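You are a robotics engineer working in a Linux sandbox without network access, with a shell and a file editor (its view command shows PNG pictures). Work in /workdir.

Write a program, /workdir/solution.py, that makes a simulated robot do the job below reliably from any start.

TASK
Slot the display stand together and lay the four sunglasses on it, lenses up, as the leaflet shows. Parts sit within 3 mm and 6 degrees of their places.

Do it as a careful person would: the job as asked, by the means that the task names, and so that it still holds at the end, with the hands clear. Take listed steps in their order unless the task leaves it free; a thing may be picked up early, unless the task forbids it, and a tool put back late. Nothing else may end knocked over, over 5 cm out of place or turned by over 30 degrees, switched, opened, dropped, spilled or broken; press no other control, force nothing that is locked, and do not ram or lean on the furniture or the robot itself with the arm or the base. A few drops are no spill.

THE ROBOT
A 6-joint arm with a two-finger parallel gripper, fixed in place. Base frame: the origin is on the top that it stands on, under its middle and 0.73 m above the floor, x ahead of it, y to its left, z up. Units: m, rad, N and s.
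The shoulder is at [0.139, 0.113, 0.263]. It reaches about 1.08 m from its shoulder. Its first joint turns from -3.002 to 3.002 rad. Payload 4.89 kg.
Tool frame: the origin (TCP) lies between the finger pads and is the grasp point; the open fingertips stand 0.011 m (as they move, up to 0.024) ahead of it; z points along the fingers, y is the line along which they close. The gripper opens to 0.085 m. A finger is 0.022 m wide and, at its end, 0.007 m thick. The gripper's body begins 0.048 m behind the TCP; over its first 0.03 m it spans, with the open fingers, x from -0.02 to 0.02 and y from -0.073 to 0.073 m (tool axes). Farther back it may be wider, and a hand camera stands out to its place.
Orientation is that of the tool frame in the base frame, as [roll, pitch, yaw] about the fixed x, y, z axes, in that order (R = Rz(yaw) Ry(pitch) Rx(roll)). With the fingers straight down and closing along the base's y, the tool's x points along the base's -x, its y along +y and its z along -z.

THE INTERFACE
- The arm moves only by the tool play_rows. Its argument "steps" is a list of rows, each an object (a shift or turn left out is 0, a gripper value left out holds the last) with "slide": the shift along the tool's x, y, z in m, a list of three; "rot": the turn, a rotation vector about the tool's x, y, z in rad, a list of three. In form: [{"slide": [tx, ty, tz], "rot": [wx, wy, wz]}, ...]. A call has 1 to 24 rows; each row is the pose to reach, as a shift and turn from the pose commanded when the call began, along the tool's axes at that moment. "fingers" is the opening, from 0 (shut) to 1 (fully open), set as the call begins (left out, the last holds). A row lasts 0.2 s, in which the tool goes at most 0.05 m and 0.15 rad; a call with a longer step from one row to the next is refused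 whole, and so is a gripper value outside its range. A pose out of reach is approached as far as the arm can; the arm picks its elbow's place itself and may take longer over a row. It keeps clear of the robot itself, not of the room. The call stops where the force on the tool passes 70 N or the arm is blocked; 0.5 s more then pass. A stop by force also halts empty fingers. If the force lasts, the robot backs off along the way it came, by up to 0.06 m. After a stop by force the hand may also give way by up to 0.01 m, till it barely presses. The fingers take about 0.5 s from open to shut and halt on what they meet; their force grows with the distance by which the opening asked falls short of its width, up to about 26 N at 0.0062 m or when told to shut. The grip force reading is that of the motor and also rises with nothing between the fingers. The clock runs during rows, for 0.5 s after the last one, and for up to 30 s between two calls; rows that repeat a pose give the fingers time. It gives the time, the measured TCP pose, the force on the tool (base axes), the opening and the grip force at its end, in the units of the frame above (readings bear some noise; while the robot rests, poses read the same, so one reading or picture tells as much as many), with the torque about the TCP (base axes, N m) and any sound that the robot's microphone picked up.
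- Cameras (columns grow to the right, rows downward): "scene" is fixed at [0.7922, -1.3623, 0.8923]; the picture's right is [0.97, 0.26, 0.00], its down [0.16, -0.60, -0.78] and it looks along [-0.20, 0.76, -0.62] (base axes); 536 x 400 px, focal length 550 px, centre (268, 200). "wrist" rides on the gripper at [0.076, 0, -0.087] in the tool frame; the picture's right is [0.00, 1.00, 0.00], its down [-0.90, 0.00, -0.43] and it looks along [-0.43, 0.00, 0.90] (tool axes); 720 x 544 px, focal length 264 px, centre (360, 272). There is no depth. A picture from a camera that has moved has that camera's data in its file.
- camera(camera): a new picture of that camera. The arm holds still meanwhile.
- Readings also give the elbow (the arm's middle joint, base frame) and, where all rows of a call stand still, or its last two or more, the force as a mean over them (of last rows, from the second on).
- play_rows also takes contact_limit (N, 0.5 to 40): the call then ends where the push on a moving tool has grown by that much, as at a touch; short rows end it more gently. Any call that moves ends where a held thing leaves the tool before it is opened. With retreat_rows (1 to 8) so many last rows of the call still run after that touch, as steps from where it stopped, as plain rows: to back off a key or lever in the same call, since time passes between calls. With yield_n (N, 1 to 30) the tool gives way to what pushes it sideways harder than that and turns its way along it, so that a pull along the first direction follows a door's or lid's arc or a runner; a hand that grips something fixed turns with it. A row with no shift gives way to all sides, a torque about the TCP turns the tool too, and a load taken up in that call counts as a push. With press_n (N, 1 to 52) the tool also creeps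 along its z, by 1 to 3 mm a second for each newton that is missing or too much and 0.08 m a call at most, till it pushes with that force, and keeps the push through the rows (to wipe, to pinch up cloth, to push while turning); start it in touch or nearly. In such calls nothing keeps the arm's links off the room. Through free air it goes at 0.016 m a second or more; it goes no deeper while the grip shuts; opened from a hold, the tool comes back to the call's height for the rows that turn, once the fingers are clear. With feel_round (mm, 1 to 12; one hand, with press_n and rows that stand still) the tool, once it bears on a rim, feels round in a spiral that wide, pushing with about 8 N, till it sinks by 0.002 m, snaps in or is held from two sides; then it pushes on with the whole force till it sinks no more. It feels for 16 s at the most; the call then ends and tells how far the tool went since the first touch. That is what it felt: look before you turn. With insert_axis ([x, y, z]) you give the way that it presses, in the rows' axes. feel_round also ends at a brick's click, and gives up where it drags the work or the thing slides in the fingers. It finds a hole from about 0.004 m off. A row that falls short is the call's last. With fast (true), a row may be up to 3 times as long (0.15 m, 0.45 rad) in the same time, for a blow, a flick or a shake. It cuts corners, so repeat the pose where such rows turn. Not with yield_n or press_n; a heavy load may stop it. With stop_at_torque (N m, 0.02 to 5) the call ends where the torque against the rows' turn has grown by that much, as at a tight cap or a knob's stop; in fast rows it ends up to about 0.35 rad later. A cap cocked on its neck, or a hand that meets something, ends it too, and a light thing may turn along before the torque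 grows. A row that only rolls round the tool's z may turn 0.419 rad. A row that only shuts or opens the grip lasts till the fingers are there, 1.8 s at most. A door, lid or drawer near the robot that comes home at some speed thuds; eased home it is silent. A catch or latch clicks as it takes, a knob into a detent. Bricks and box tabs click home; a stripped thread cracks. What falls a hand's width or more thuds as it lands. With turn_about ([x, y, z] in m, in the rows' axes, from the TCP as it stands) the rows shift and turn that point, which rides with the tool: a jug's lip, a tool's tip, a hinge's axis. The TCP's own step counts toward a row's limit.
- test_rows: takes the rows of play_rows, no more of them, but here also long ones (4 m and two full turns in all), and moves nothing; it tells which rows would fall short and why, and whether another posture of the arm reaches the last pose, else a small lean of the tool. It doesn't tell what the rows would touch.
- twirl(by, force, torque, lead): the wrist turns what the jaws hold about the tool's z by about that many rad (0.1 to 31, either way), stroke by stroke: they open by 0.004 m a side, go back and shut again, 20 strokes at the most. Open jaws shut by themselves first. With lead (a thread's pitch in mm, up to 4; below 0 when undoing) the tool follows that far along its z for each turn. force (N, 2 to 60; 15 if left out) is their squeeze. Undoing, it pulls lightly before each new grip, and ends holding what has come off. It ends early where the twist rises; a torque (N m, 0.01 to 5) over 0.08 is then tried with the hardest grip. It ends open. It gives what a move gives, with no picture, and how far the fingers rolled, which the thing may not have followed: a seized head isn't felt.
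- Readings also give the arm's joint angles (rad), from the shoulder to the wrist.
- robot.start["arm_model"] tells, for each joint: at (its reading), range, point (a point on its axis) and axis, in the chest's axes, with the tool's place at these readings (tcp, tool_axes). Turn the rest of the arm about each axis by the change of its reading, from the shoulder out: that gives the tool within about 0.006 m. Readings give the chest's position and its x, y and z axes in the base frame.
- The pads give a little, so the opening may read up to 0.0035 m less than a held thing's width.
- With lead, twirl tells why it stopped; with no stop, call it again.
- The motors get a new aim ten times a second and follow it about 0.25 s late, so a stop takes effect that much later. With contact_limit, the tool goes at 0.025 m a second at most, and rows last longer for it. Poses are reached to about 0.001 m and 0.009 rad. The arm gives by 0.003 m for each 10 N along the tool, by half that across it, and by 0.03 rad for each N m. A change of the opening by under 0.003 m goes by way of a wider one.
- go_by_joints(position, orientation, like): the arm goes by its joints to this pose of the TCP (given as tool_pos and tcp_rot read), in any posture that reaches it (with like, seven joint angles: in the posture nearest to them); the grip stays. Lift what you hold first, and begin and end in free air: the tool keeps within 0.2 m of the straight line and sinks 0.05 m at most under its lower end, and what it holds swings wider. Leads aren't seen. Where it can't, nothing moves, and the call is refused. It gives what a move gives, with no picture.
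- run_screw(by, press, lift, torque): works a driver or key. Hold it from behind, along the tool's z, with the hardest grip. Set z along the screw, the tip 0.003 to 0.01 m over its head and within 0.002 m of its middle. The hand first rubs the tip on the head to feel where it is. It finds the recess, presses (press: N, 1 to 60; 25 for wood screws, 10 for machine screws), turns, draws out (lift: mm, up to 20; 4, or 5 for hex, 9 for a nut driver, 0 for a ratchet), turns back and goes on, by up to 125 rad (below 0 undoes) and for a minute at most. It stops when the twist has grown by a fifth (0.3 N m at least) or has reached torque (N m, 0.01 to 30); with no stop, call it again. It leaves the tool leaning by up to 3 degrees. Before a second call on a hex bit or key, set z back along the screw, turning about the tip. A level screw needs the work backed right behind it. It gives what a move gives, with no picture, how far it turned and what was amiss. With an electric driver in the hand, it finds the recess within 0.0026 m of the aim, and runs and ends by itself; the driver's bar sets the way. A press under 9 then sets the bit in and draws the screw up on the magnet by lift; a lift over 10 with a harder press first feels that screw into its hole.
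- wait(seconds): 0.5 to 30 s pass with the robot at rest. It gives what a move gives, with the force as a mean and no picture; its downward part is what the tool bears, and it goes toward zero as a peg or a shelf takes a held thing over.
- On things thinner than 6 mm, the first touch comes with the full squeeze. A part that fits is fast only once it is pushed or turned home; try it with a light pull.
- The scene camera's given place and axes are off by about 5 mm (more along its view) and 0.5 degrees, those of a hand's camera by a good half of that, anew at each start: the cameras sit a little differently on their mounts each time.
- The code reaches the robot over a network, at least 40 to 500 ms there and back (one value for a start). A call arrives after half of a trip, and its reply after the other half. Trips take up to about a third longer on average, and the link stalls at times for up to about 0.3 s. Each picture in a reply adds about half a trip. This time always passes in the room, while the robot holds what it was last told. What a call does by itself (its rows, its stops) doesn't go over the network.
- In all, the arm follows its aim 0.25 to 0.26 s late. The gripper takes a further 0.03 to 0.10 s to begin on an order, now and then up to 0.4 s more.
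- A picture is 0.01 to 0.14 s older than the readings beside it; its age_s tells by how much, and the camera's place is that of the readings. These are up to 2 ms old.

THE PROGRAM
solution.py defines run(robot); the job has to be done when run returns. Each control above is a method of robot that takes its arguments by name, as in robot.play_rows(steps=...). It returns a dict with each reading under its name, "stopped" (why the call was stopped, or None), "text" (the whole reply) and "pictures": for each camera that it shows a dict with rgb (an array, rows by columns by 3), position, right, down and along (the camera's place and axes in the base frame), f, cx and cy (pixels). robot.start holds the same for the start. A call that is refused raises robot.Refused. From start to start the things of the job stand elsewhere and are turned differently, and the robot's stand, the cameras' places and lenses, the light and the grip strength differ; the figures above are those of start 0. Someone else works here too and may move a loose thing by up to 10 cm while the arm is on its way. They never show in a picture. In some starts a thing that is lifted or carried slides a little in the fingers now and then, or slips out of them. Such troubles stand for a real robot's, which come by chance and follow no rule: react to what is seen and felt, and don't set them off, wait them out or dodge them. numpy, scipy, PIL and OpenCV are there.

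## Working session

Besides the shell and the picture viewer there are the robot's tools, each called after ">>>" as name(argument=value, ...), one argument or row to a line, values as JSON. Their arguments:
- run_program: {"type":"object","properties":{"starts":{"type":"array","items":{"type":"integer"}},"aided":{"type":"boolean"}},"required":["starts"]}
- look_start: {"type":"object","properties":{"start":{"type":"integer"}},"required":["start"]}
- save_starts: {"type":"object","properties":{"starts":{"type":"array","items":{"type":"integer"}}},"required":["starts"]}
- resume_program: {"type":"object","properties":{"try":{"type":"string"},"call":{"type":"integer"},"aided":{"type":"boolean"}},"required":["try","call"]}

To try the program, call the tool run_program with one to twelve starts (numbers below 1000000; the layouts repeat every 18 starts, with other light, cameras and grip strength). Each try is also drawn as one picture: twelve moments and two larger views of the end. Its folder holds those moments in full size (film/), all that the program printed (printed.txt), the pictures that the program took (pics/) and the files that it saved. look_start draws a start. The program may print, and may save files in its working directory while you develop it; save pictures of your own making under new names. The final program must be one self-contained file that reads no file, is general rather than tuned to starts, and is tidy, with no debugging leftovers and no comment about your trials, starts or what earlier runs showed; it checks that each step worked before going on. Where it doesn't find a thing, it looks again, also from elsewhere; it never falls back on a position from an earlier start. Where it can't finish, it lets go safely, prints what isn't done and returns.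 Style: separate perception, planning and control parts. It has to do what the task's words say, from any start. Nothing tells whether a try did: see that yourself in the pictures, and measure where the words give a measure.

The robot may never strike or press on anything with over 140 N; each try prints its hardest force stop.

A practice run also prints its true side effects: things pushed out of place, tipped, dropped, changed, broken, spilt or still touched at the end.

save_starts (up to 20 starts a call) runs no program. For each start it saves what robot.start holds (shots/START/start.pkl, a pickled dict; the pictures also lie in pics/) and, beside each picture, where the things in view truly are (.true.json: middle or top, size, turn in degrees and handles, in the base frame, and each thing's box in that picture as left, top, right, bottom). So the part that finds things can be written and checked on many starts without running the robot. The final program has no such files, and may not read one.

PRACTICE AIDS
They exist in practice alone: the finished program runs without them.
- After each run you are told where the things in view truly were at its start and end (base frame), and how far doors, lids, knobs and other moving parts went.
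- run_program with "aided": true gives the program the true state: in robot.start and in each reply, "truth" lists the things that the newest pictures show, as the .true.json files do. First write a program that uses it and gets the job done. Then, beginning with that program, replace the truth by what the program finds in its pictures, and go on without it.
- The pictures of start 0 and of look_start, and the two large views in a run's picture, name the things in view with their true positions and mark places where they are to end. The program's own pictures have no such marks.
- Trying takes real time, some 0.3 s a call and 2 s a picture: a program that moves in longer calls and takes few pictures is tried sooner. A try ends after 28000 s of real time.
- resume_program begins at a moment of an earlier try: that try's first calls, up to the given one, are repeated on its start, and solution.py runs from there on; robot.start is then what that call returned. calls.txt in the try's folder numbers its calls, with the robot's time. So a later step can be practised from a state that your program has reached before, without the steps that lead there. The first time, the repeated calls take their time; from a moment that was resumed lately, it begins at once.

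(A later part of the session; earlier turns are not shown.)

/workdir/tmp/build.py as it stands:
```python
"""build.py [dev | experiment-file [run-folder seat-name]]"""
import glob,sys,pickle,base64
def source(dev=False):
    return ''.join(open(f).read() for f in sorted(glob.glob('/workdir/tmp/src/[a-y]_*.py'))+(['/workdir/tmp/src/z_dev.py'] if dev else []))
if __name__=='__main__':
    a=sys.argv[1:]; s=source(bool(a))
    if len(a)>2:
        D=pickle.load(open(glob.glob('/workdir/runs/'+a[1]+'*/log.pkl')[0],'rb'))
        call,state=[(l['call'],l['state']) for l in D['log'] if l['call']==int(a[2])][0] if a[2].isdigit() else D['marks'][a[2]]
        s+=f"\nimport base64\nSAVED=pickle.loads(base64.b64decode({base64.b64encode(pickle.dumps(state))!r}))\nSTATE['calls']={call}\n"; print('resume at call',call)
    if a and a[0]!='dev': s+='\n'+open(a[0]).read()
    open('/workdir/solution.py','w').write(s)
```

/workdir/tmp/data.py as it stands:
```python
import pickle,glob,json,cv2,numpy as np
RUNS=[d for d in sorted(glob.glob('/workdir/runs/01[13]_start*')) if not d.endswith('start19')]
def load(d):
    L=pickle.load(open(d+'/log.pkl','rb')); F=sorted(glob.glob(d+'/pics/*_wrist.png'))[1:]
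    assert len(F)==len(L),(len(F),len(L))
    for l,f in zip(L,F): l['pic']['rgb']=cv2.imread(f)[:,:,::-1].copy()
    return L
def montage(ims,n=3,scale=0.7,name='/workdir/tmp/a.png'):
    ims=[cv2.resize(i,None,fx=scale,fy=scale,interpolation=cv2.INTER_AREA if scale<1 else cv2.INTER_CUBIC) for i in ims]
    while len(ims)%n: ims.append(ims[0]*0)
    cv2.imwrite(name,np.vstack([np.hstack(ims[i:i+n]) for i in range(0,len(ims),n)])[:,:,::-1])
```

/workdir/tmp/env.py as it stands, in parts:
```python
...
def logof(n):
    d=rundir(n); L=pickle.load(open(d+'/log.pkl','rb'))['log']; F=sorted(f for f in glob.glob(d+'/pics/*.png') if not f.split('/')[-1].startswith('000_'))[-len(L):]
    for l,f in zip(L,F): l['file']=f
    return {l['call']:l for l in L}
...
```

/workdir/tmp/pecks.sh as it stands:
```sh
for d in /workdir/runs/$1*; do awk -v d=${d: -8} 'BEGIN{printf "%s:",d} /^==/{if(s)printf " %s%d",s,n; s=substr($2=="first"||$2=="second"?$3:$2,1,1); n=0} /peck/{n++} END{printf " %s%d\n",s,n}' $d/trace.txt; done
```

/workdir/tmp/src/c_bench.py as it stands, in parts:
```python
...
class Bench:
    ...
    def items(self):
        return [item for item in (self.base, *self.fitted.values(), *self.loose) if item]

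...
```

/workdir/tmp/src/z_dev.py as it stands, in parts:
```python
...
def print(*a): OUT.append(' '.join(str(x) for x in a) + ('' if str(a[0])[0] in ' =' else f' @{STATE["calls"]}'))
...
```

>>> run_program(
  starts=[47,50,54,55,56,57,58,59,60,61],
  aided=true,
)

```text
start 47: the program ran to its end; ended at 1242 s after 718 calls; force stops 0; side effects: stand mirror is still touched; picture: runs/034_start47/film.png
truly, at the start (base frame, m): stand base middle [0.347, -0.384, 0.009], turned 92.0 degrees; stepped cheek middle [0.328, -0.071, 0.057], turned 87.0 degrees; forked post middle [0.501, -0.074, 0.075], turned 87.0 degrees; stepped cheek middle [0.33, -0.035, 0.057], turned 87.0 degrees; forked post middle [0.504, -0.018, 0.075], turned 87.0 degrees; mirror sign middle [0.35, 0.001, 0.054], turned 177.0 degrees; front rail middle [0.394, -0.707, 0.018], turned -178.0 degrees; shelf board middle [0.428, -0.602, 0.015], turned -179.0 degrees; white sunglasses middle [0.433, -0.168, 0.013], turned 179.0 degrees; front rail middle [0.222, -0.714, 0.018], turned -178.0 degrees; shelf board middle [0.242, -0.606, 0.015], turned -179.0 degrees; green sunglasses middle [0.22, -0.25, 0.013], turned 179.0 degrees; front rail middle [0.392, -0.671, 0.018], turned -178.0 degrees; shelf board middle [0.426, -0.522, 0.015], turned -179.0 degrees; purple sunglasses middle [0.414, -0.237, 0.013], turned -176.0 degrees; front rail middle [0.22, -0.678, 0.018], turned -178.0 degrees
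truly, at the end (base frame, m): stand base middle [0.347, -0.383, 0.009], turned 92.0 degrees; stepped cheek middle [0.355, -0.333, 0.057], turned 92.0 degrees; forked post middle [0.211, -0.317, 0.076], turned 92.0 degrees; stepped cheek middle [0.359, -0.433, 0.057], turned 92.0 degrees; forked post middle [0.217, -0.461, 0.076], turned 92.0 degrees; mirror sign middle [0.347, -0.002, 0.081], turned 177.0 degrees; front rail middle [0.415, -0.381, 0.06], turned 92.0 degrees; shelf board middle [0.26, -0.387, 0.107], turned 92.0 degrees; white sunglasses middle [0.433, -0.168, 0.013], turned 179.0 degrees; front rail middle [0.289, -0.386, 0.104], turned 92.0 degrees; shelf board middle [0.323, -0.384, 0.085], turned 92.0 degrees; green sunglasses middle [0.22, -0.25, 0.013], turned 179.0 degrees; front rail middle [0.478, -0.379, 0.038], turned 92.0 degrees; shelf board middle [0.448, -0.379, 0.041], turned 92.0 degrees; purple sunglasses middle [0.414, -0.237, 0.013], turned -176.0 degrees; front rail middle [0.352, -0.384, 0.082], turned 92.0 degrees
sign: the sign does not go in @392
sign: the sign does not go in @457
sign: the sign does not go in @521
sign: the sign does not go in @586
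sign: the sign does not go in @651
sign: the sign does not go in @715
withdrawing: something is in the way @718
Not done: sign, white sunglasses, green sunglasses, purple sunglasses, yellow sunglasses @718
end calls 718 clock 1241.9 cpu 91 @718

start 50: the program ran to its end; ended at 837 s after 404 calls; force stops 0; side effects: stand mirror is still touched; picture: runs/034_start50/film.png
truly, at the start (base frame, m): stand base middle [0.399, -0.421, 0.009], turned 91.0 degrees; stepped cheek middle [0.347, -0.127, 0.057], turned 91.0 degrees; forked post middle [0.52, -0.116, 0.075], turned 91.0 degrees; stepped cheek middle [0.347, -0.091, 0.057], turned 91.0 degrees; forked post middle [0.519, -0.06, 0.075], turned 91.0 degrees; mirror sign middle [0.364, -0.053, 0.054], turned -179.0 degrees; front rail middle [0.532, -0.761, 0.018], turned 179.0 degrees; shelf board middle [0.547, -0.643, 0.015], turned -176.0 degrees; white sunglasses middle [0.511, -0.203, 0.013], turned -169.0 degrees; front rail middle [0.36, -0.758, 0.018], turned 179.0 degrees; shelf board middle [0.361, -0.656, 0.015], turned -176.0 degrees; green sunglasses middle [0.346, -0.29, 0.013], turned -179.0 degrees; front rail middle [0.532, -0.725, 0.018], turned 179.0 degrees; shelf board middle [0.541, -0.563, 0.015], turned -176.0 degrees; purple sunglasses middle [0.503, -0.294, 0.013], turned 180.0 degrees; front rail middle [0.36, -0.722, 0.018], turned 179.0 degrees
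truly, at the end (base frame, m): stand base middle [0.399, -0.42, 0.009], turned 91.0 degrees; stepped cheek middle [0.407, -0.37, 0.057], turned 91.0 degrees; forked post middle [0.264, -0.351, 0.076], turned 91.0 degrees; stepped cheek middle [0.409, -0.47, 0.057], turned 91.0 degrees; forked post middle [0.267, -0.495, 0.076], turned 91.0 degrees; mirror sign middle [0.261, -0.432, 0.214], turned 91.0 degrees; front rail middle [0.34, -0.422, 0.104], turned 91.0 degrees; shelf board middle [0.311, -0.422, 0.107], turned 91.0 degrees; white sunglasses middle [0.511, -0.203, 0.013], turned -169.0 degrees; front rail middle [0.403, -0.421, 0.082], turned 91.0 degrees; shelf board middle [0.374, -0.421, 0.085], turned 91.0 degrees; green sunglasses middle [0.346, -0.29, 0.013], turned -179.0 degrees; front rail middle [0.529, -0.418, 0.038], turned 91.0 degrees; shelf board middle [0.5, -0.418, 0.041], turned 91.0 degrees; purple sunglasses middle [0.503, -0.294, 0.013], turned 180.0 degrees; front rail middle [0.466, -0.419, 0.06], turned 91.0 degrees
first cheek: the cheek does not go all the way in @43
  placed rail of step 2 False [ -1.    0.1   2.8 -50.5 -67.1 -10. ]
rail of step 2: does not sit right yet @142
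^^^^^^^^^^^^^^^^^^^^^^^^^^^^^^^^^^^^^^^^^^^^^^^^^^^^^^^^^^^^^^^^^^^^
  File "solution.py", line 1062, in follow
    return any(self._play(poses[start:start + 24], **options) for start in range(0, len(poses), 24))
  File "solution.py", line 1062, in <genexpr>
    return any(self._play(poses[start:start + 24], **options) for start in range(0, len(poses), 24))
               ~~~~~~~~~~^^^^^^^^^^^^^^^^^^^^^^^^^^^^^^^^^^^^
  File "solution.py", line 1038, in _play
    reply = self.robot.play_rows(steps=self._rows(poses), **options)
  File "solution.py", line 1467, in call
    o = getattr(s.r, name)(**kw); STATE['calls'] += 1; STATE['reply'] = o
           ~~~~~~~~~~~~^^
Refused: row 1 steps farther than a row can; nothing moved
 @403
end calls 403 clock 835.7 cpu 73 @403

start 54: the program ran to its end; ended at 915 s after 445 calls; force stops 0; side effects: none; picture: runs/034_start54/film.png
truly, at the start (base frame, m): stand base middle [0.474, -0.379, 0.009], turned 88.0 degrees; stepped cheek middle [0.426, -0.081, 0.057], turned 83.0 degrees; forked post middle [0.598, -0.095, 0.075], turned 83.0 degrees; stepped cheek middle [0.43, -0.045, 0.057], turned 83.0 degrees; forked post middle [0.605, -0.039, 0.075], turned 83.0 degrees; mirror sign middle [0.453, -0.01, 0.054], turned 173.0 degrees; front rail middle [0.533, -0.707, 0.018], turned 180.0 degrees; shelf board middle [0.518, -0.61, 0.015], turned 177.0 degrees; white sunglasses middle [0.542, -0.157, 0.013], turned -176.0 degrees; front rail middle [0.361, -0.705, 0.018], turned 180.0 degrees; shelf board middle [0.333, -0.6, 0.015], turned 177.0 degrees; green sunglasses middle [0.335, -0.231, 0.013], turned 175.0 degrees; front rail middle [0.534, -0.671, 0.018], turned 180.0 degrees;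 shelf board middle [0.523, -0.531, 0.015], turned 177.0 degrees; purple sunglasses middle [0.495, -0.228, 0.013], turned 178.0 degrees; front rail middle [0.362, -0.669, 0.018], turned 180.0 degrees
truly, at the end (base frame, m): stand base middle [0.474, -0.379, 0.009], turned 88.0 degrees; stepped cheek middle [0.486, -0.329, 0.057], turned 88.0 degrees; forked post middle [0.344, -0.302, 0.076], turned 88.0 degrees; stepped cheek middle [0.482, -0.429, 0.057], turned 88.0 degrees; forked post middle [0.339, -0.446, 0.076], turned 88.0 degrees; mirror sign middle [0.341, -0.374, 0.172], turned 88.0 degrees; front rail middle [0.542, -0.381, 0.06], turned 88.0 degrees; shelf board middle [0.449, -0.378, 0.085], turned 88.0 degrees; white sunglasses middle [0.576, -0.383, 0.057], turned 87.0 degrees; front rail middle [0.415, -0.377, 0.104], turned 88.0 degrees; shelf board middle [0.386, -0.375, 0.107], turned 88.0 degrees; green sunglasses middle [0.513, -0.381, 0.079], turned 87.0 degrees; front rail middle [0.604, -0.384, 0.038], turned 88.0 degrees; shelf board middle [0.575, -0.383, 0.041], turned 88.0 degrees; purple sunglasses middle [0.449, -0.378, 0.101], turned 87.0 degrees; front rail middle [0.479, -0.379, 0.082], turned 88.0 degrees
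The stand is complete. @445
end calls 445 clock 915.4 cpu 97 @445

start 55: the program ran to its end; ended at 874 s after 393 calls; force stops 0; side effects: none; picture: runs/034_start55/film.png
truly, at the start (base frame, m): stand base middle [0.455, -0.432, 0.009], turned 89.0 degrees; stepped cheek middle [0.304, -0.116, 0.057], turned 76.0 degrees; forked post middle [0.473, -0.149, 0.075], turned 76.0 degrees; stepped cheek middle [0.312, -0.081, 0.057], turned 76.0 degrees; forked post middle [0.487, -0.095, 0.075], turned 76.0 degrees; mirror sign middle [0.339, -0.049, 0.054], turned 166.0 degrees; front rail middle [0.521, -0.758, 0.018], turned 180.0 degrees; shelf board middle [0.54, -0.666, 0.015], turned 178.0 degrees; white sunglasses middle [0.531, -0.231, 0.013], turned 178.0 degrees; front rail middle [0.349, -0.758, 0.018], turned 180.0 degrees; shelf board middle [0.354, -0.66, 0.015], turned 178.0 degrees; green sunglasses middle [0.343, -0.29, 0.013], turned -179.0 degrees; front rail middle [0.521, -0.722, 0.018], turned 180.0 degrees; shelf board middle [0.543, -0.586, 0.015], turned 178.0 degrees; purple sunglasses middle [0.507, -0.295, 0.013], turned 174.0 degrees; front rail middle [0.349, -0.722, 0.018], turned 180.0 degrees
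truly, at the end (base frame, m): stand base middle [0.455, -0.432, 0.009], turned 89.0 degrees; stepped cheek middle [0.467, -0.383, 0.057], turned 89.0 degrees; forked post middle [0.325, -0.357, 0.076], turned 88.0 degrees; stepped cheek middle [0.464, -0.482, 0.057], turned 89.0 degrees; forked post middle [0.32, -0.501, 0.076], turned 89.0 degrees; mirror sign middle [0.323, -0.429, 0.172], turned 88.0 degrees; front rail middle [0.524, -0.434, 0.06], turned 88.0 degrees; shelf board middle [0.369, -0.43, 0.107], turned 88.0 degrees; white sunglasses middle [0.567, -0.364, 0.047], turned 85.0 degrees; front rail middle [0.397, -0.431, 0.104], turned 88.0 degrees; shelf board middle [0.431, -0.432, 0.085], turned 88.0 degrees; green sunglasses middle [0.343, -0.29, 0.013], turned -179.0 degrees; front rail middle [0.587, -0.436, 0.038], turned 88.0 degrees; shelf board middle [0.558, -0.435, 0.041], turned 88.0 degrees; purple sunglasses middle [0.507, -0.294, 0.013], turned 179.0 degrees; front rail middle [0.461, -0.433, 0.082], turned 88.0 degrees
white sunglasses: the white sunglasses slipped out of the fingers @357
white sunglasses: no white sunglasses was found @364
white sunglasses: no white sunglasses was found @371
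white sunglasses: no white sunglasses was found @378
white sunglasses: no white sunglasses was found @385
white sunglasses: no white sunglasses was found @392
Not done: white sunglasses, green sunglasses, purple sunglasses, yellow sunglasses @393
end calls 393 clock 874.2 cpu 105 @393

start 56: the program ran to its end; ended at 851 s after 479 calls; force stops 0; side effects: none; picture: runs/034_start56/film.png
truly, at the start (base frame, m): stand base middle [0.435, -0.34, 0.009], turned 89.0 degrees; stepped cheek middle [0.422, -0.014, 0.057], turned 89.0 degrees; forked post middle [0.595, -0.01, 0.075], turned 89.0 degrees; stepped cheek middle [0.423, 0.022, 0.057], turned 89.0 degrees; forked post middle [0.596, 0.046, 0.075], turned 89.0 degrees; mirror sign middle [0.441, 0.059, 0.054], turned 179.0 degrees; front rail middle [0.535, -0.669, 0.018], turned 180.0 degrees; shelf board middle [0.534, -0.576, 0.015], turned 178.0 degrees; white sunglasses middle [0.518, -0.125, 0.013], turned 177.0 degrees; front rail middle [0.363, -0.668, 0.018], turned 180.0 degrees; shelf board middle [0.348, -0.569, 0.015], turned 178.0 degrees; green sunglasses middle [0.34, -0.204, 0.013], turned 172.0 degrees; front rail middle [0.536, -0.633, 0.018], turned 180.0 degrees; shelf board middle [0.537, -0.496, 0.015], turned 178.0 degrees; purple sunglasses middle [0.546, -0.189, 0.013], turned -171.0 degrees; front rail middle [0.364, -0.632, 0.018], turned 180.0 degrees
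truly, at the end (base frame, m): stand base middle [0.435, -0.34, 0.009], turned 89.0 degrees; stepped cheek middle [0.445, -0.29, 0.057], turned 89.0 degrees; forked post middle [0.595, -0.01, 0.075], turned 89.0 degrees; stepped cheek middle [0.444, -0.389, 0.057], turned 89.0 degrees; forked post middle [0.596, 0.046, 0.075], turned 89.0 degrees; mirror sign middle [0.441, 0.059, 0.054], turned 179.0 degrees; front rail middle [0.534, -0.668, 0.018], turned 180.0 degrees; shelf board middle [0.534, -0.576, 0.015], turned 178.0 degrees; white sunglasses middle [0.518, -0.125, 0.013], turned 177.0 degrees; front rail middle [0.456, -0.316, 0.073], turned 77.0 degrees; shelf board middle [0.348, -0.569, 0.015], turned 178.0 degrees; green sunglasses middle [0.34, -0.204, 0.013], turned 172.0 degrees; front rail middle [0.565, -0.341, 0.038], turned 90.0 degrees; shelf board middle [0.537, -0.496, 0.015], turned 178.0 degrees; purple sunglasses middle [0.546, -0.189, 0.013], turned -171.0 degrees; front rail middle [0.502, -0.34, 0.06], turned 90.0 degrees
rail of step 3: the rail slipped out of the fingers @134
rail of step 3: the rail does not go in @207
rail of step 3: the rail does not go in @274
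rail of step 3: the rail does not go in @339
rail of step 3: the rail does not go in @406
rail of step 3: the rail does not go in @471
Not done: rail of step 3, rail of step 4, board of step 1, board of step 2, board of step 3, board of step 4, first post, second post, sign, white sunglasses, green sunglasses, purple sunglasses, yellow sunglasses @479
end calls 479 clock 851.1 cpu 64 @479

start 57: the program ran to its end; ended at 1303 s after 614 calls; force stops 0; side effects: none; picture: runs/034_start57/film.png
truly, at the start (base frame, m): stand base middle [0.387, -0.429, 0.009], turned 94.0 degrees; stepped cheek middle [0.324, -0.103, 0.057], turned 80.0 degrees; forked post middle [0.495, -0.126, 0.075], turned 80.0 degrees; stepped cheek middle [0.33, -0.068, 0.057], turned 80.0 degrees; forked post middle [0.505, -0.071, 0.075], turned 80.0 degrees; mirror sign middle [0.354, -0.034, 0.054], turned 170.0 degrees; front rail middle [0.466, -0.767, 0.018], turned 178.0 degrees; shelf board middle [0.503, -0.662, 0.015], turned 180.0 degrees; white sunglasses middle [0.463, -0.199, 0.013], turned -178.0 degrees; front rail middle [0.295, -0.761, 0.018], turned 178.0 degrees; shelf board middle [0.317, -0.661, 0.015], turned 180.0 degrees; green sunglasses middle [0.295, -0.288, 0.013], turned -173.0 degrees; front rail middle [0.468, -0.731, 0.018], turned 178.0 degrees; shelf board middle [0.504, -0.582, 0.015], turned 180.0 degrees; purple sunglasses middle [0.464, -0.289, 0.013], turned -174.0 degrees; front rail middle [0.296, -0.725, 0.018], turned 178.0 degrees
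truly, at the end (base frame, m): stand base middle [0.387, -0.429, 0.009], turned 94.0 degrees; stepped cheek middle [0.393, -0.379, 0.057], turned 94.0 degrees; forked post middle [0.249, -0.366, 0.076], turned 94.0 degrees; stepped cheek middle [0.399, -0.479, 0.057], turned 94.0 degrees; forked post middle [0.258, -0.509, 0.076], turned 94.0 degrees; mirror sign middle [0.254, -0.438, 0.172], turned 94.0 degrees; front rail middle [0.328, -0.433, 0.104], turned 94.0 degrees; shelf board middle [0.299, -0.434, 0.107], turned 93.0 degrees; white sunglasses middle [0.488, -0.424, 0.057], turned 93.0 degrees; front rail middle [0.391, -0.429, 0.082], turned 94.0 degrees; shelf board middle [0.361, -0.431, 0.085], turned 94.0 degrees; green sunglasses middle [0.425, -0.428, 0.079], turned 93.0 degrees; front rail middle [0.517, -0.422, 0.038], turned 94.0 degrees; shelf board middle [0.487, -0.423, 0.041], turned 94.0 degrees; purple sunglasses middle [0.362, -0.431, 0.101], turned 93.0 degrees; front rail middle [0.453, -0.425, 0.06], turned 94.0 degrees
first cheek: the cheek slipped out of the fingers @22
yellow sunglasses: the yellow sunglasses is out of reach @467
yellow sunglasses: the fingers met something on the way to the yellow sunglasses @494
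yellow sunglasses: the fingers met something on the way to the yellow sunglasses @521
yellow sunglasses: the fingers met something on the way to the yellow sunglasses @548
yellow sunglasses: the fingers met something on the way to the yellow sunglasses @575
yellow sunglasses: the yellow sunglasses is out of reach @612
Not done: yellow sunglasses @614
end calls 614 clock 1302.9 cpu 134 @614

start 58: the program ran to its end; ended at 966 s after 465 calls; force stops 0; side effects: none; picture: runs/034_start58/film.png
truly, at the start (base frame, m): stand base middle [0.375, -0.38, 0.009], turned 86.0 degrees; stepped cheek middle [0.331, -0.058, 0.057], turned 85.0 degrees; forked post middle [0.504, -0.066, 0.075], turned 85.0 degrees; stepped cheek middle [0.334, -0.022, 0.057], turned 85.0 degrees; forked post middle [0.509, -0.01, 0.075], turned 85.0 degrees; mirror sign middle [0.355, 0.014, 0.054], turned 175.0 degrees; front rail middle [0.47, -0.715, 0.018], turned -179.0 degrees; shelf board middle [0.476, -0.612, 0.015], turned -178.0 degrees; white sunglasses middle [0.508, -0.135, 0.013], turned 178.0 degrees; front rail middle [0.298, -0.718, 0.018], turned -179.0 degrees; shelf board middle [0.29, -0.619, 0.015], turned -178.0 degrees; green sunglasses middle [0.264, -0.243, 0.013], turned -178.0 degrees; front rail middle [0.47, -0.679, 0.018], turned -179.0 degrees; shelf board middle [0.473, -0.532, 0.015], turned -178.0 degrees; purple sunglasses middle [0.443, -0.237, 0.013], turned 175.0 degrees; front rail middle [0.298, -0.682, 0.018], turned -179.0 degrees
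truly, at the end (base frame, m): stand base middle [0.375, -0.38, 0.009], turned 86.0 degrees; stepped cheek middle [0.389, -0.331, 0.057], turned 86.0 degrees; forked post middle [0.248, -0.298, 0.076], turned 86.0 degrees; stepped cheek middle [0.381, -0.43, 0.057], turned 86.0 degrees; forked post middle [0.237, -0.441, 0.076], turned 86.0 degrees; mirror sign middle [0.243, -0.37, 0.172], turned 86.0 degrees; front rail middle [0.38, -0.38, 0.082], turned 85.0 degrees; shelf board middle [0.288, -0.373, 0.107], turned 86.0 degrees; white sunglasses middle [0.477, -0.388, 0.057], turned 85.0 degrees; front rail middle [0.318, -0.376, 0.104], turned 85.0 degrees; shelf board middle [0.351, -0.378, 0.085], turned 86.0 degrees; green sunglasses middle [0.413, -0.382, 0.079], turned 85.0 degrees; front rail middle [0.506, -0.39, 0.038], turned 85.0 degrees; shelf board middle [0.477, -0.387, 0.041], turned 86.0 degrees; purple sunglasses middle [0.345, -0.479, 0.064], turned 73.0 degrees; front rail middle [0.443, -0.385, 0.06], turned 85.0 degrees
  placed purple sunglasses False None
purple sunglasses: does not sit right yet @425
purple sunglasses: no purple sunglasses was found @432
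purple sunglasses: no purple sunglasses was found @439
purple sunglasses: the purple sunglasses is not where it was @449
purple sunglasses: no purple sunglasses was found @457
purple sunglasses: no purple sunglasses was found @464
Not done: purple sunglasses, yellow sunglasses @465
end calls 465 clock 966.1 cpu 123 @465

start 59: the program ran to its end; ended at 486 s after 228 calls; force stops 0; side effects: none; picture: runs/034_start59/film.png
truly, at the start (base frame, m): stand base middle [0.462, -0.434, 0.009], turned 94.0 degrees; stepped cheek middle [0.378, -0.131, 0.057], turned 90.0 degrees; forked post middle [0.551, -0.122, 0.075], turned 90.0 degrees; stepped cheek middle [0.378, -0.095, 0.057], turned 90.0 degrees; forked post middle [0.551, -0.066, 0.075], turned 90.0 degrees; mirror sign middle [0.396, -0.058, 0.054], turned -180.0 degrees; front rail middle [0.542, -0.765, 0.018], turned -179.0 degrees; shelf board middle [0.509, -0.666, 0.015], turned 178.0 degrees; white sunglasses middle [0.511, -0.19, 0.013], turned -172.0 degrees; front rail middle [0.37, -0.768, 0.018], turned -179.0 degrees; shelf board middle [0.323, -0.658, 0.015], turned 178.0 degrees; green sunglasses middle [0.355, -0.295, 0.013], turned -175.0 degrees; front rail middle [0.541, -0.729, 0.018], turned -179.0 degrees; shelf board middle [0.512, -0.586, 0.015], turned 178.0 degrees; purple sunglasses middle [0.527, -0.275, 0.013], turned -160.0 degrees; front rail middle [0.369, -0.732, 0.018], turned -179.0 degrees
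truly, at the end (base frame, m): stand base middle [0.462, -0.434, 0.009], turned 94.0 degrees; stepped cheek middle [0.468, -0.384, 0.057], turned 94.0 degrees; forked post middle [0.551, -0.122, 0.075], turned 90.0 degrees; stepped cheek middle [0.475, -0.484, 0.057], turned 94.0 degrees; forked post middle [0.551, -0.066, 0.075], turned 90.0 degrees; mirror sign middle [0.396, -0.058, 0.054], turned -180.0 degrees; front rail middle [0.529, -0.43, 0.06], turned 94.0 degrees; shelf board middle [0.509, -0.666, 0.015], turned 178.0 degrees; white sunglasses middle [0.511, -0.19, 0.013], turned -172.0 degrees; front rail middle [0.466, -0.434, 0.082], turned 94.0 degrees; shelf board middle [0.323, -0.658, 0.015], turned 178.0 degrees; green sunglasses middle [0.355, -0.295, 0.013], turned -175.0 degrees; front rail middle [0.592, -0.425, 0.038], turned 94.0 degrees; shelf board middle [0.512, -0.586, 0.015], turned 178.0 degrees; purple sunglasses middle [0.527, -0.275, 0.013], turned -160.0 degrees; front rail middle [0.447, -0.452, 0.09], turned 94.0 degrees
rail of step 3: the rail slipped out of the fingers @142
rail of step 4: no rail was found @189
rail of step 4: no rail was found @196
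rail of step 4: no rail was found @203
rail of step 4: no rail was found @210
rail of step 4: no rail was found @217
rail of step 4: the rail is not where it was @226
Not done: rail of step 4, board of step 1, board of step 2, board of step 3, board of step 4, first post, second post, sign, white sunglasses, green sunglasses, purple sunglasses, yellow sunglasses @228
end calls 228 clock 485.7 cpu 66 @228

start 60: the program ran to its end; ended at 1050 s after 511 calls; force stops 0; side effects: none; picture: runs/034_start60/film.png
truly, at the start (base frame, m): stand base middle [0.299, -0.426, 0.009], turned 95.0 degrees; stepped cheek middle [0.3, -0.136, 0.057], turned 100.0 degrees; forked post middle [0.469, -0.098, 0.075], turned 100.0 degrees; stepped cheek middle [0.293, -0.101, 0.057], turned 100.0 degrees; forked post middle [0.459, -0.043, 0.075], turned 100.0 degrees; mirror sign middle [0.305, -0.061, 0.054], turned -170.0 degrees; front rail middle [0.42, -0.758, 0.018], turned -180.0 degrees; shelf board middle [0.428, -0.652, 0.015], turned -177.0 degrees; white sunglasses middle [0.438, -0.225, 0.013], turned 173.0 degrees; front rail middle [0.248, -0.758, 0.018], turned -180.0 degrees; shelf board middle [0.242, -0.662, 0.015], turned -177.0 degrees; green sunglasses middle [0.245, -0.283, 0.013], turned -173.0 degrees; front rail middle [0.42, -0.722, 0.018], turned -180.0 degrees; shelf board middle [0.424, -0.573, 0.015], turned -177.0 degrees; purple sunglasses middle [0.419, -0.287, 0.013], turned -178.0 degrees; front rail middle [0.248, -0.722, 0.018], turned -180.0 degrees
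truly, at the end (base frame, m): stand base middle [0.299, -0.426, 0.009], turned 95.0 degrees; stepped cheek middle [0.304, -0.376, 0.057], turned 95.0 degrees; forked post middle [0.16, -0.365, 0.076], turned 95.0 degrees; stepped cheek middle [0.313, -0.475, 0.057], turned 95.0 degrees; forked post middle [0.172, -0.509, 0.076], turned 95.0 degrees; mirror sign middle [0.166, -0.438, 0.172], turned 95.0 degrees; front rail middle [0.24, -0.432, 0.104], turned 95.0 degrees; shelf board middle [0.212, -0.434, 0.107], turned 95.0 degrees; white sunglasses middle [0.401, -0.419, 0.057], turned 95.0 degrees; front rail middle [0.304, -0.426, 0.082], turned 95.0 degrees; shelf board middle [0.274, -0.429, 0.085], turned 95.0 degrees; green sunglasses middle [0.338, -0.425, 0.079], turned 95.0 degrees; front rail middle [0.429, -0.416, 0.038], turned 95.0 degrees; shelf board middle [0.4, -0.418, 0.041], turned 95.0 degrees; purple sunglasses middle [0.275, -0.43, 0.101], turned 95.0 degrees; front rail middle [0.367, -0.421, 0.06], turned 95.0 degrees
yellow sunglasses: the fingers met something on the way to the yellow sunglasses @453
yellow sunglasses: the fingers met something on the way to the yellow sunglasses @468
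The stand is complete. @511
end calls 511 clock 1050.1 cpu 114 @511

start 61: the program ran to its end; ended at 953 s after 434 calls; force stops 0; side effects: none; picture: runs/034_start61/film.png
truly, at the start (base frame, m): stand base middle [0.45, -0.432, 0.009], turned 93.0 degrees; stepped cheek middle [0.353, -0.134, 0.057], turned 95.0 degrees; forked post middle [0.525, -0.112, 0.075], turned 95.0 degrees; stepped cheek middle [0.35, -0.098, 0.057], turned 95.0 degrees; forked post middle [0.52, -0.056, 0.075], turned 95.0 degrees; mirror sign middle [0.365, -0.059, 0.054], turned -175.0 degrees; front rail middle [0.51, -0.756, 0.018], turned -177.0 degrees; shelf board middle [0.527, -0.655, 0.015], turned 179.0 degrees; white sunglasses middle [0.522, -0.201, 0.013], turned -178.0 degrees; front rail middle [0.338, -0.764, 0.018], turned -177.0 degrees; shelf board middle [0.341, -0.652, 0.015], turned 179.0 degrees; green sunglasses middle [0.314, -0.282, 0.013], turned 179.0 degrees; front rail middle [0.508, -0.72, 0.018], turned -177.0 degrees; shelf board middle [0.528, -0.575, 0.015], turned 179.0 degrees; purple sunglasses middle [0.526, -0.287, 0.013], turned 176.0 degrees; front rail middle [0.337, -0.728, 0.018], turned -177.0 degrees
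truly, at the end (base frame, m): stand base middle [0.45, -0.432, 0.009], turned 93.0 degrees; stepped cheek middle [0.458, -0.381, 0.057], turned 93.0 degrees; forked post middle [0.314, -0.366, 0.076], turned 92.0 degrees; stepped cheek middle [0.463, -0.481, 0.057], turned 93.0 degrees; forked post middle [0.321, -0.51, 0.076], turned 93.0 degrees; mirror sign middle [0.318, -0.439, 0.172], turned 92.0 degrees; front rail middle [0.519, -0.429, 0.06], turned 93.0 degrees; shelf board middle [0.363, -0.436, 0.107], turned 93.0 degrees; white sunglasses middle [0.552, -0.427, 0.057], turned 92.0 degrees; front rail middle [0.392, -0.435, 0.104], turned 93.0 degrees; shelf board middle [0.426, -0.433, 0.085], turned 93.0 degrees; green sunglasses middle [0.49, -0.43, 0.079], turned 92.0 degrees; front rail middle [0.582, -0.426, 0.038], turned 93.0 degrees; shelf board middle [0.552, -0.427, 0.041], turned 93.0 degrees; purple sunglasses middle [0.427, -0.433, 0.101], turned 92.0 degrees; front rail middle [0.456, -0.432, 0.082], turned 93.0 degrees
The stand is complete. @434
end calls 434 clock 952.5 cpu 97 @434
```

```bash
cd /workdir/tmp; sh pecks.sh 034; for s in 56 59 55 57; do grep -B7 -A1 "slipped" ../runs/034_start$s/trace.txt | cut -c1-170 | grep -v refine; echo; done
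```

```text
_start47: c5 c5 r3 r3 r3 r3 b1 b1 b1 b1 p4 p4 s156
_start50: c15 c6 r3 r8 r14 r5 b1 b1 b1 b1 p4 p5 s0
_start54: c5 c6 r7 r4 r3 r3 b1 b1 b1 b1 p4 p4 s4 w1 g1 p1 y1 s0 w0 g0 p0 y0
_start55: c5 c6 r3 r4 r4 r4 b1 b1 b1 b1 p4 p4 s4 w0
_start56: c5 c5 r10 r4 r132
_start57: c10 c5 r3 r6 r4 r5 b1 b1 b1 b1 p4 p4 s4 w1 g1 p1 y0
_start58: c11 c5 r4 r4 r5 r3 b1 b1 b1 b1 p4 p4 s4 w1 g1 p1
_start59: c5 c5 r5 r5 r12 r0
_start60: c10 c6 r9 r5 r6 r3 b1 b1 b1 b1 p7 p4 s3 w1 g1 p1 y1 s0 w0 g0 p0 y0
_start61: c5 c5 r3 r3 r3 r3 b1 b1 b1 b1 p4 p4 s4 w1 g1 p1 y1 s0 w0 g0 p0 y0
  placed rail of step 2 True [ 0.5  0.1  0.  -3.9  0.  -9.9]
== rail of step 3 call 124 clock 271.5 cpu 41
    search 0.99,0.98*0.99/94 0.98,0.95*0.93/98 0.96,0.89*0.93/100 0.96,0.89*0.93/100 0.71,0.70*0.99/92 [-0.1  0.3 -0.  10.8 -0.1  2.4]
    length 0.99,0.98*0.99/94 [-0.1  0.3 -0.  10.9 -0.   2.6]
    lean [ 0.  0. 20.] [   0.    0. -100.] 52.0 36.0
    fingers 0 5.9 [ 0.5  0.1 -0.3]
    ! 134 ['stopped in row 18: the held thing left the tool; the commanded pose is now the measured one']
rail of step 3: the rail slipped out of the fingers @134

  placed rail of step 2 True [ 0.2  0.3  0.  -4.6  0.  -7.3]
== rail of step 3 call 116 clock 260.1 cpu 42
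    search 0.98,0.97*0.93/100 0.88,0.88*0.99/98 0.92,0.87*0.93/102 0.71,0.69*0.99/90 0.68,0.68*0.99/94 [-4.6  0.3 -0.  12.1  0.1  0.3]
    length 0.92,0.91*0.99/98 [ 0.4  0.3 -0.  11.6 -0.   0.4]
    lean [ 0.  0. 20.] [   0.    0. -100.] 12.1 36.1
    fingers 0 6.4 [-0.5 -0.1  0.1]
    ! 126 ['stopped in row 18: the held thing left the tool; the commanded pose is now the measured one']
rail of step 3: the rail slipped out of the fingers @126
--
    search 0.96,0.95*0.99/97 0.98,0.93*0.92/101 0.98,0.93*0.92/101 0.86,0.80*0.93/103 0.69,0.69*0.98/96 [-0.2  0.6 -0.  12.3 -0.  -0. ]
    length 1.00,0.99*0.99/97 [-0.2  0.6 -0.  12.3 -0.   0.1]
    lean [ 0.  0. 20.] [   0.    0. -100.] 57.3 36.1
    fingers 0 6.2 [-0.7  0.5  0.4]
    ! 142 ['stopped in row 6: the held thing left the tool; the commanded pose is now the measured one']
rail of step 3: the rail slipped out of the fingers @142

  placed sign True [-0.  -0.2 -0.  -2.3  0.  -5.4]
== white sunglasses call 347 clock 737.6 cpu 66
    search 0.99,0.99*0.98/118 0.62,0.58*0.76/118 0.62,0.60*0.73/118 0.53,0.49*0.69/118 0.47,0.43*0.64/118 [-0.1 -0.3  0.1 -4.3 -0.1  0.8]
    length 0.99,0.99*0.98/118 [-0.1 -0.3  0.1 -4.4 -0.1  0.8]
    lean [33.  2. 35.] [  0. -18. -98.] 18.2 0.9
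    fingers 0 34.9 [-0.4  0.4 -0.3]
    ! 357 ['stopped in row 18: the held thing left the tool; the commanded pose is now the measured one']
white sunglasses: the white sunglasses slipped out of the fingers @357

    search 0.95,0.95*0.87/354 0.95,0.95*0.87/354 0.73,0.71*0.65/354 0.56,0.51*0.43/354 0.49,0.47*0.40/331 [63.4 81.3  0.   0.  -0.  96.7]
    search 1.00,1.00*0.87/236 0.81,0.81*0.90/236 0.83,0.82*0.70/118 0.80,0.80*0.66/118 0.79,0.79*0.66/118 [-174.6  163.6   -0.    -0.     0.   297.1]
== first cheek call 14 clock 39.7 cpu 29
    search 0.96,0.94*0.99/200 0.96,0.94*0.99/200 0.67,0.59*1.00/194 0.58,0.52*1.00/191 0.58,0.52*0.97/202 [-0.1  0.1 -0.2  0.  -0.4  0.2]
    length 0.96,0.94*0.99/200 [-0.1  0.1 -0.2  0.2 -0.4  0.1]
    lean [-26.   0.  32.] [-12.   0. -99.] 11.9 20.0
    fingers 0 6.0 [ 0.   0.7 -0.5]
first cheek: the cheek slipped out of the fingers @22
    ! 23 ['stopped in row 1: the held thing left the tool; the commanded pose is now the measured one']
```

```bash
cd /workdir/runs; sed -n 127,137p 034_start56/calls.txt | tr '\n' ';'; echo; sed -n 119,145p 034_start59/calls.txt | tr '\n' ';'; echo;  sed -n 350,359p 034_start55/calls.txt | tr '\n' ';'; echo; sed -n 16,25p 034_start57/calls.txt | tr '\n' ';'; echo; cd ../tmp; python3 - <<'E'
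from env import *
for run,c0,nm in (('034_start56',134,'rail'),('034_start59',126,'rail'),('034_start59',142,'rail'),('034_start55',357,'white'),('034_start57',22,'cheek'),('034_start58',415,'purple'),('032_start49',118,'rail'),('032_start52',110,'rail'),('028_start44',114,'rail')):
    L=logof(run); ls=[l for k,l in L.items() if k>c0][:3]; seen=set()
    for l in ls:
        for t in l['truth']:
            if nm in t['name'] and str(t['centre']) not in seen: seen.add(str(t['centre'])); print(run,l['call'],t['name'],t['centre'],t['yaw'],t['tilt'],t['foot_top_z']) if t['tilt']>5 or nm!='rail' else 0
E
```

```text
127 277.6 s camera;128 278.7 s test_rows;129 281.0 s play_rows;130 283.8 s play_rows;131 285.1 s play_rows;132 286.8 s play_rows;133 288.6 s play_rows;134 293.4 s play_rows;135 295.2 s play_rows;136 299.9 s play_rows;137 300.1 s camera;
119 265.7 s camera;120 266.6 s test_rows;121 268.8 s play_rows;122 271.6 s play_rows;123 272.8 s play_rows;124 274.4 s play_rows;125 276.2 s play_rows;126 280.9 s play_rows;127 282.6 s play_rows;128 287.1 s play_rows;129 287.3 s camera;130 290.7 s play_rows;131 290.8 s camera;132 295.4 s play_rows;133 295.6 s camera;134 301.7 s play_rows;135 303.7 s play_rows;136 303.8 s camera;137 304.8 s test_rows;138 307.1 s play_rows;139 309.9 s play_rows;140 311.1 s play_rows;141 312.6 s play_rows;142 314.9 s play_rows;143 316.7 s play_rows;144 320.7 s play_rows;145 320.8 s camera;
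350 745.5 s camera;351 749.8 s test_rows;352 752.1 s play_rows;353 755.0 s play_rows;354 756.8 s play_rows;355 758.5 s play_rows;356 760.2 s play_rows;357 764.5 s play_rows;358 766.4 s play_rows;359 771.3 s play_rows;
16 67.6 s camera;17 70.1 s test_rows;18 70.5 s test_rows;19 73.1 s play_rows;20 76.2 s play_rows;21 77.7 s play_rows;22 79.7 s play_rows;23 80.9 s play_rows;24 82.7 s play_rows;25 86.9 s play_rows;
034_start56 137 front rail [0.452, -0.354, 0.08] 74.0 88 [0.064, 0.096]
034_start59 129 front rail [0.45, -0.453, 0.089] 101.0 74 [0.08, 0.099]
034_start59 145 front rail [0.45, -0.453, 0.089] 101.0 74 [0.08, 0.099]
034_start55 360 white sunglasses [0.567, -0.364, 0.047] 85.0 67 [0.001, 0.094]
034_start57 26 stepped cheek [0.323, -0.103, 0.057] 80.0 0 [0.004, 0.11]
034_start57 26 stepped cheek [0.33, -0.068, 0.057] 80.0 0 [0.004, 0.11]
034_start58 423 purple sunglasses [0.347, -0.447, 0.101] 89.0 5 [0.087, 0.114]
032_start49 122 front rail [0.336, -0.693, 0.003] -177.0 90 [0.0, 0.006]
028_start44 117 front rail [0.509, -0.749, 0.015] 180.0 90 [0.012, 0.018]
```

```bash
cd /workdir; ls; ls tmp; wc -l tmp/src/*
```

```text
pics
runs
shots
solution.py
start0
tmp
_all.py
a.png
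arm0.py
arm1.py
arm2.py
b.png
benches.pkl
build.py
cal.pkl
cal0.pkl
collect1.py
crop.py
data.py
dims.py
e1.py
e10.py
e2.py
e3.py
e4.py
e5.py
e6.py
e7.py
e8.py
e9.py
ed.py
env.py
fit0.py
held.py
lib.py
m1.py
m2.py
m3.py
o1.txt
o2.txt
ov.py
p1.py
p2.py
pecks.sh
plan.py
rect.py
s.txt
scenes0.png
scenes1.png
show.py
src
surveys.py
t1.py
t10.py
t11.py
t12.py
t2.py
t3.py
t4.py
t5.py
t6.py
t7.py
t8.py
t9.py
  290 tmp/src/a_geometry.py
  330 tmp/src/b_perception.py
  209 tmp/src/c_bench.py
  169 tmp/src/d_planning.py
  427 tmp/src/e_control.py
   30 tmp/src/f_job.py
   90 tmp/src/z_dev.py
 1545 total
```

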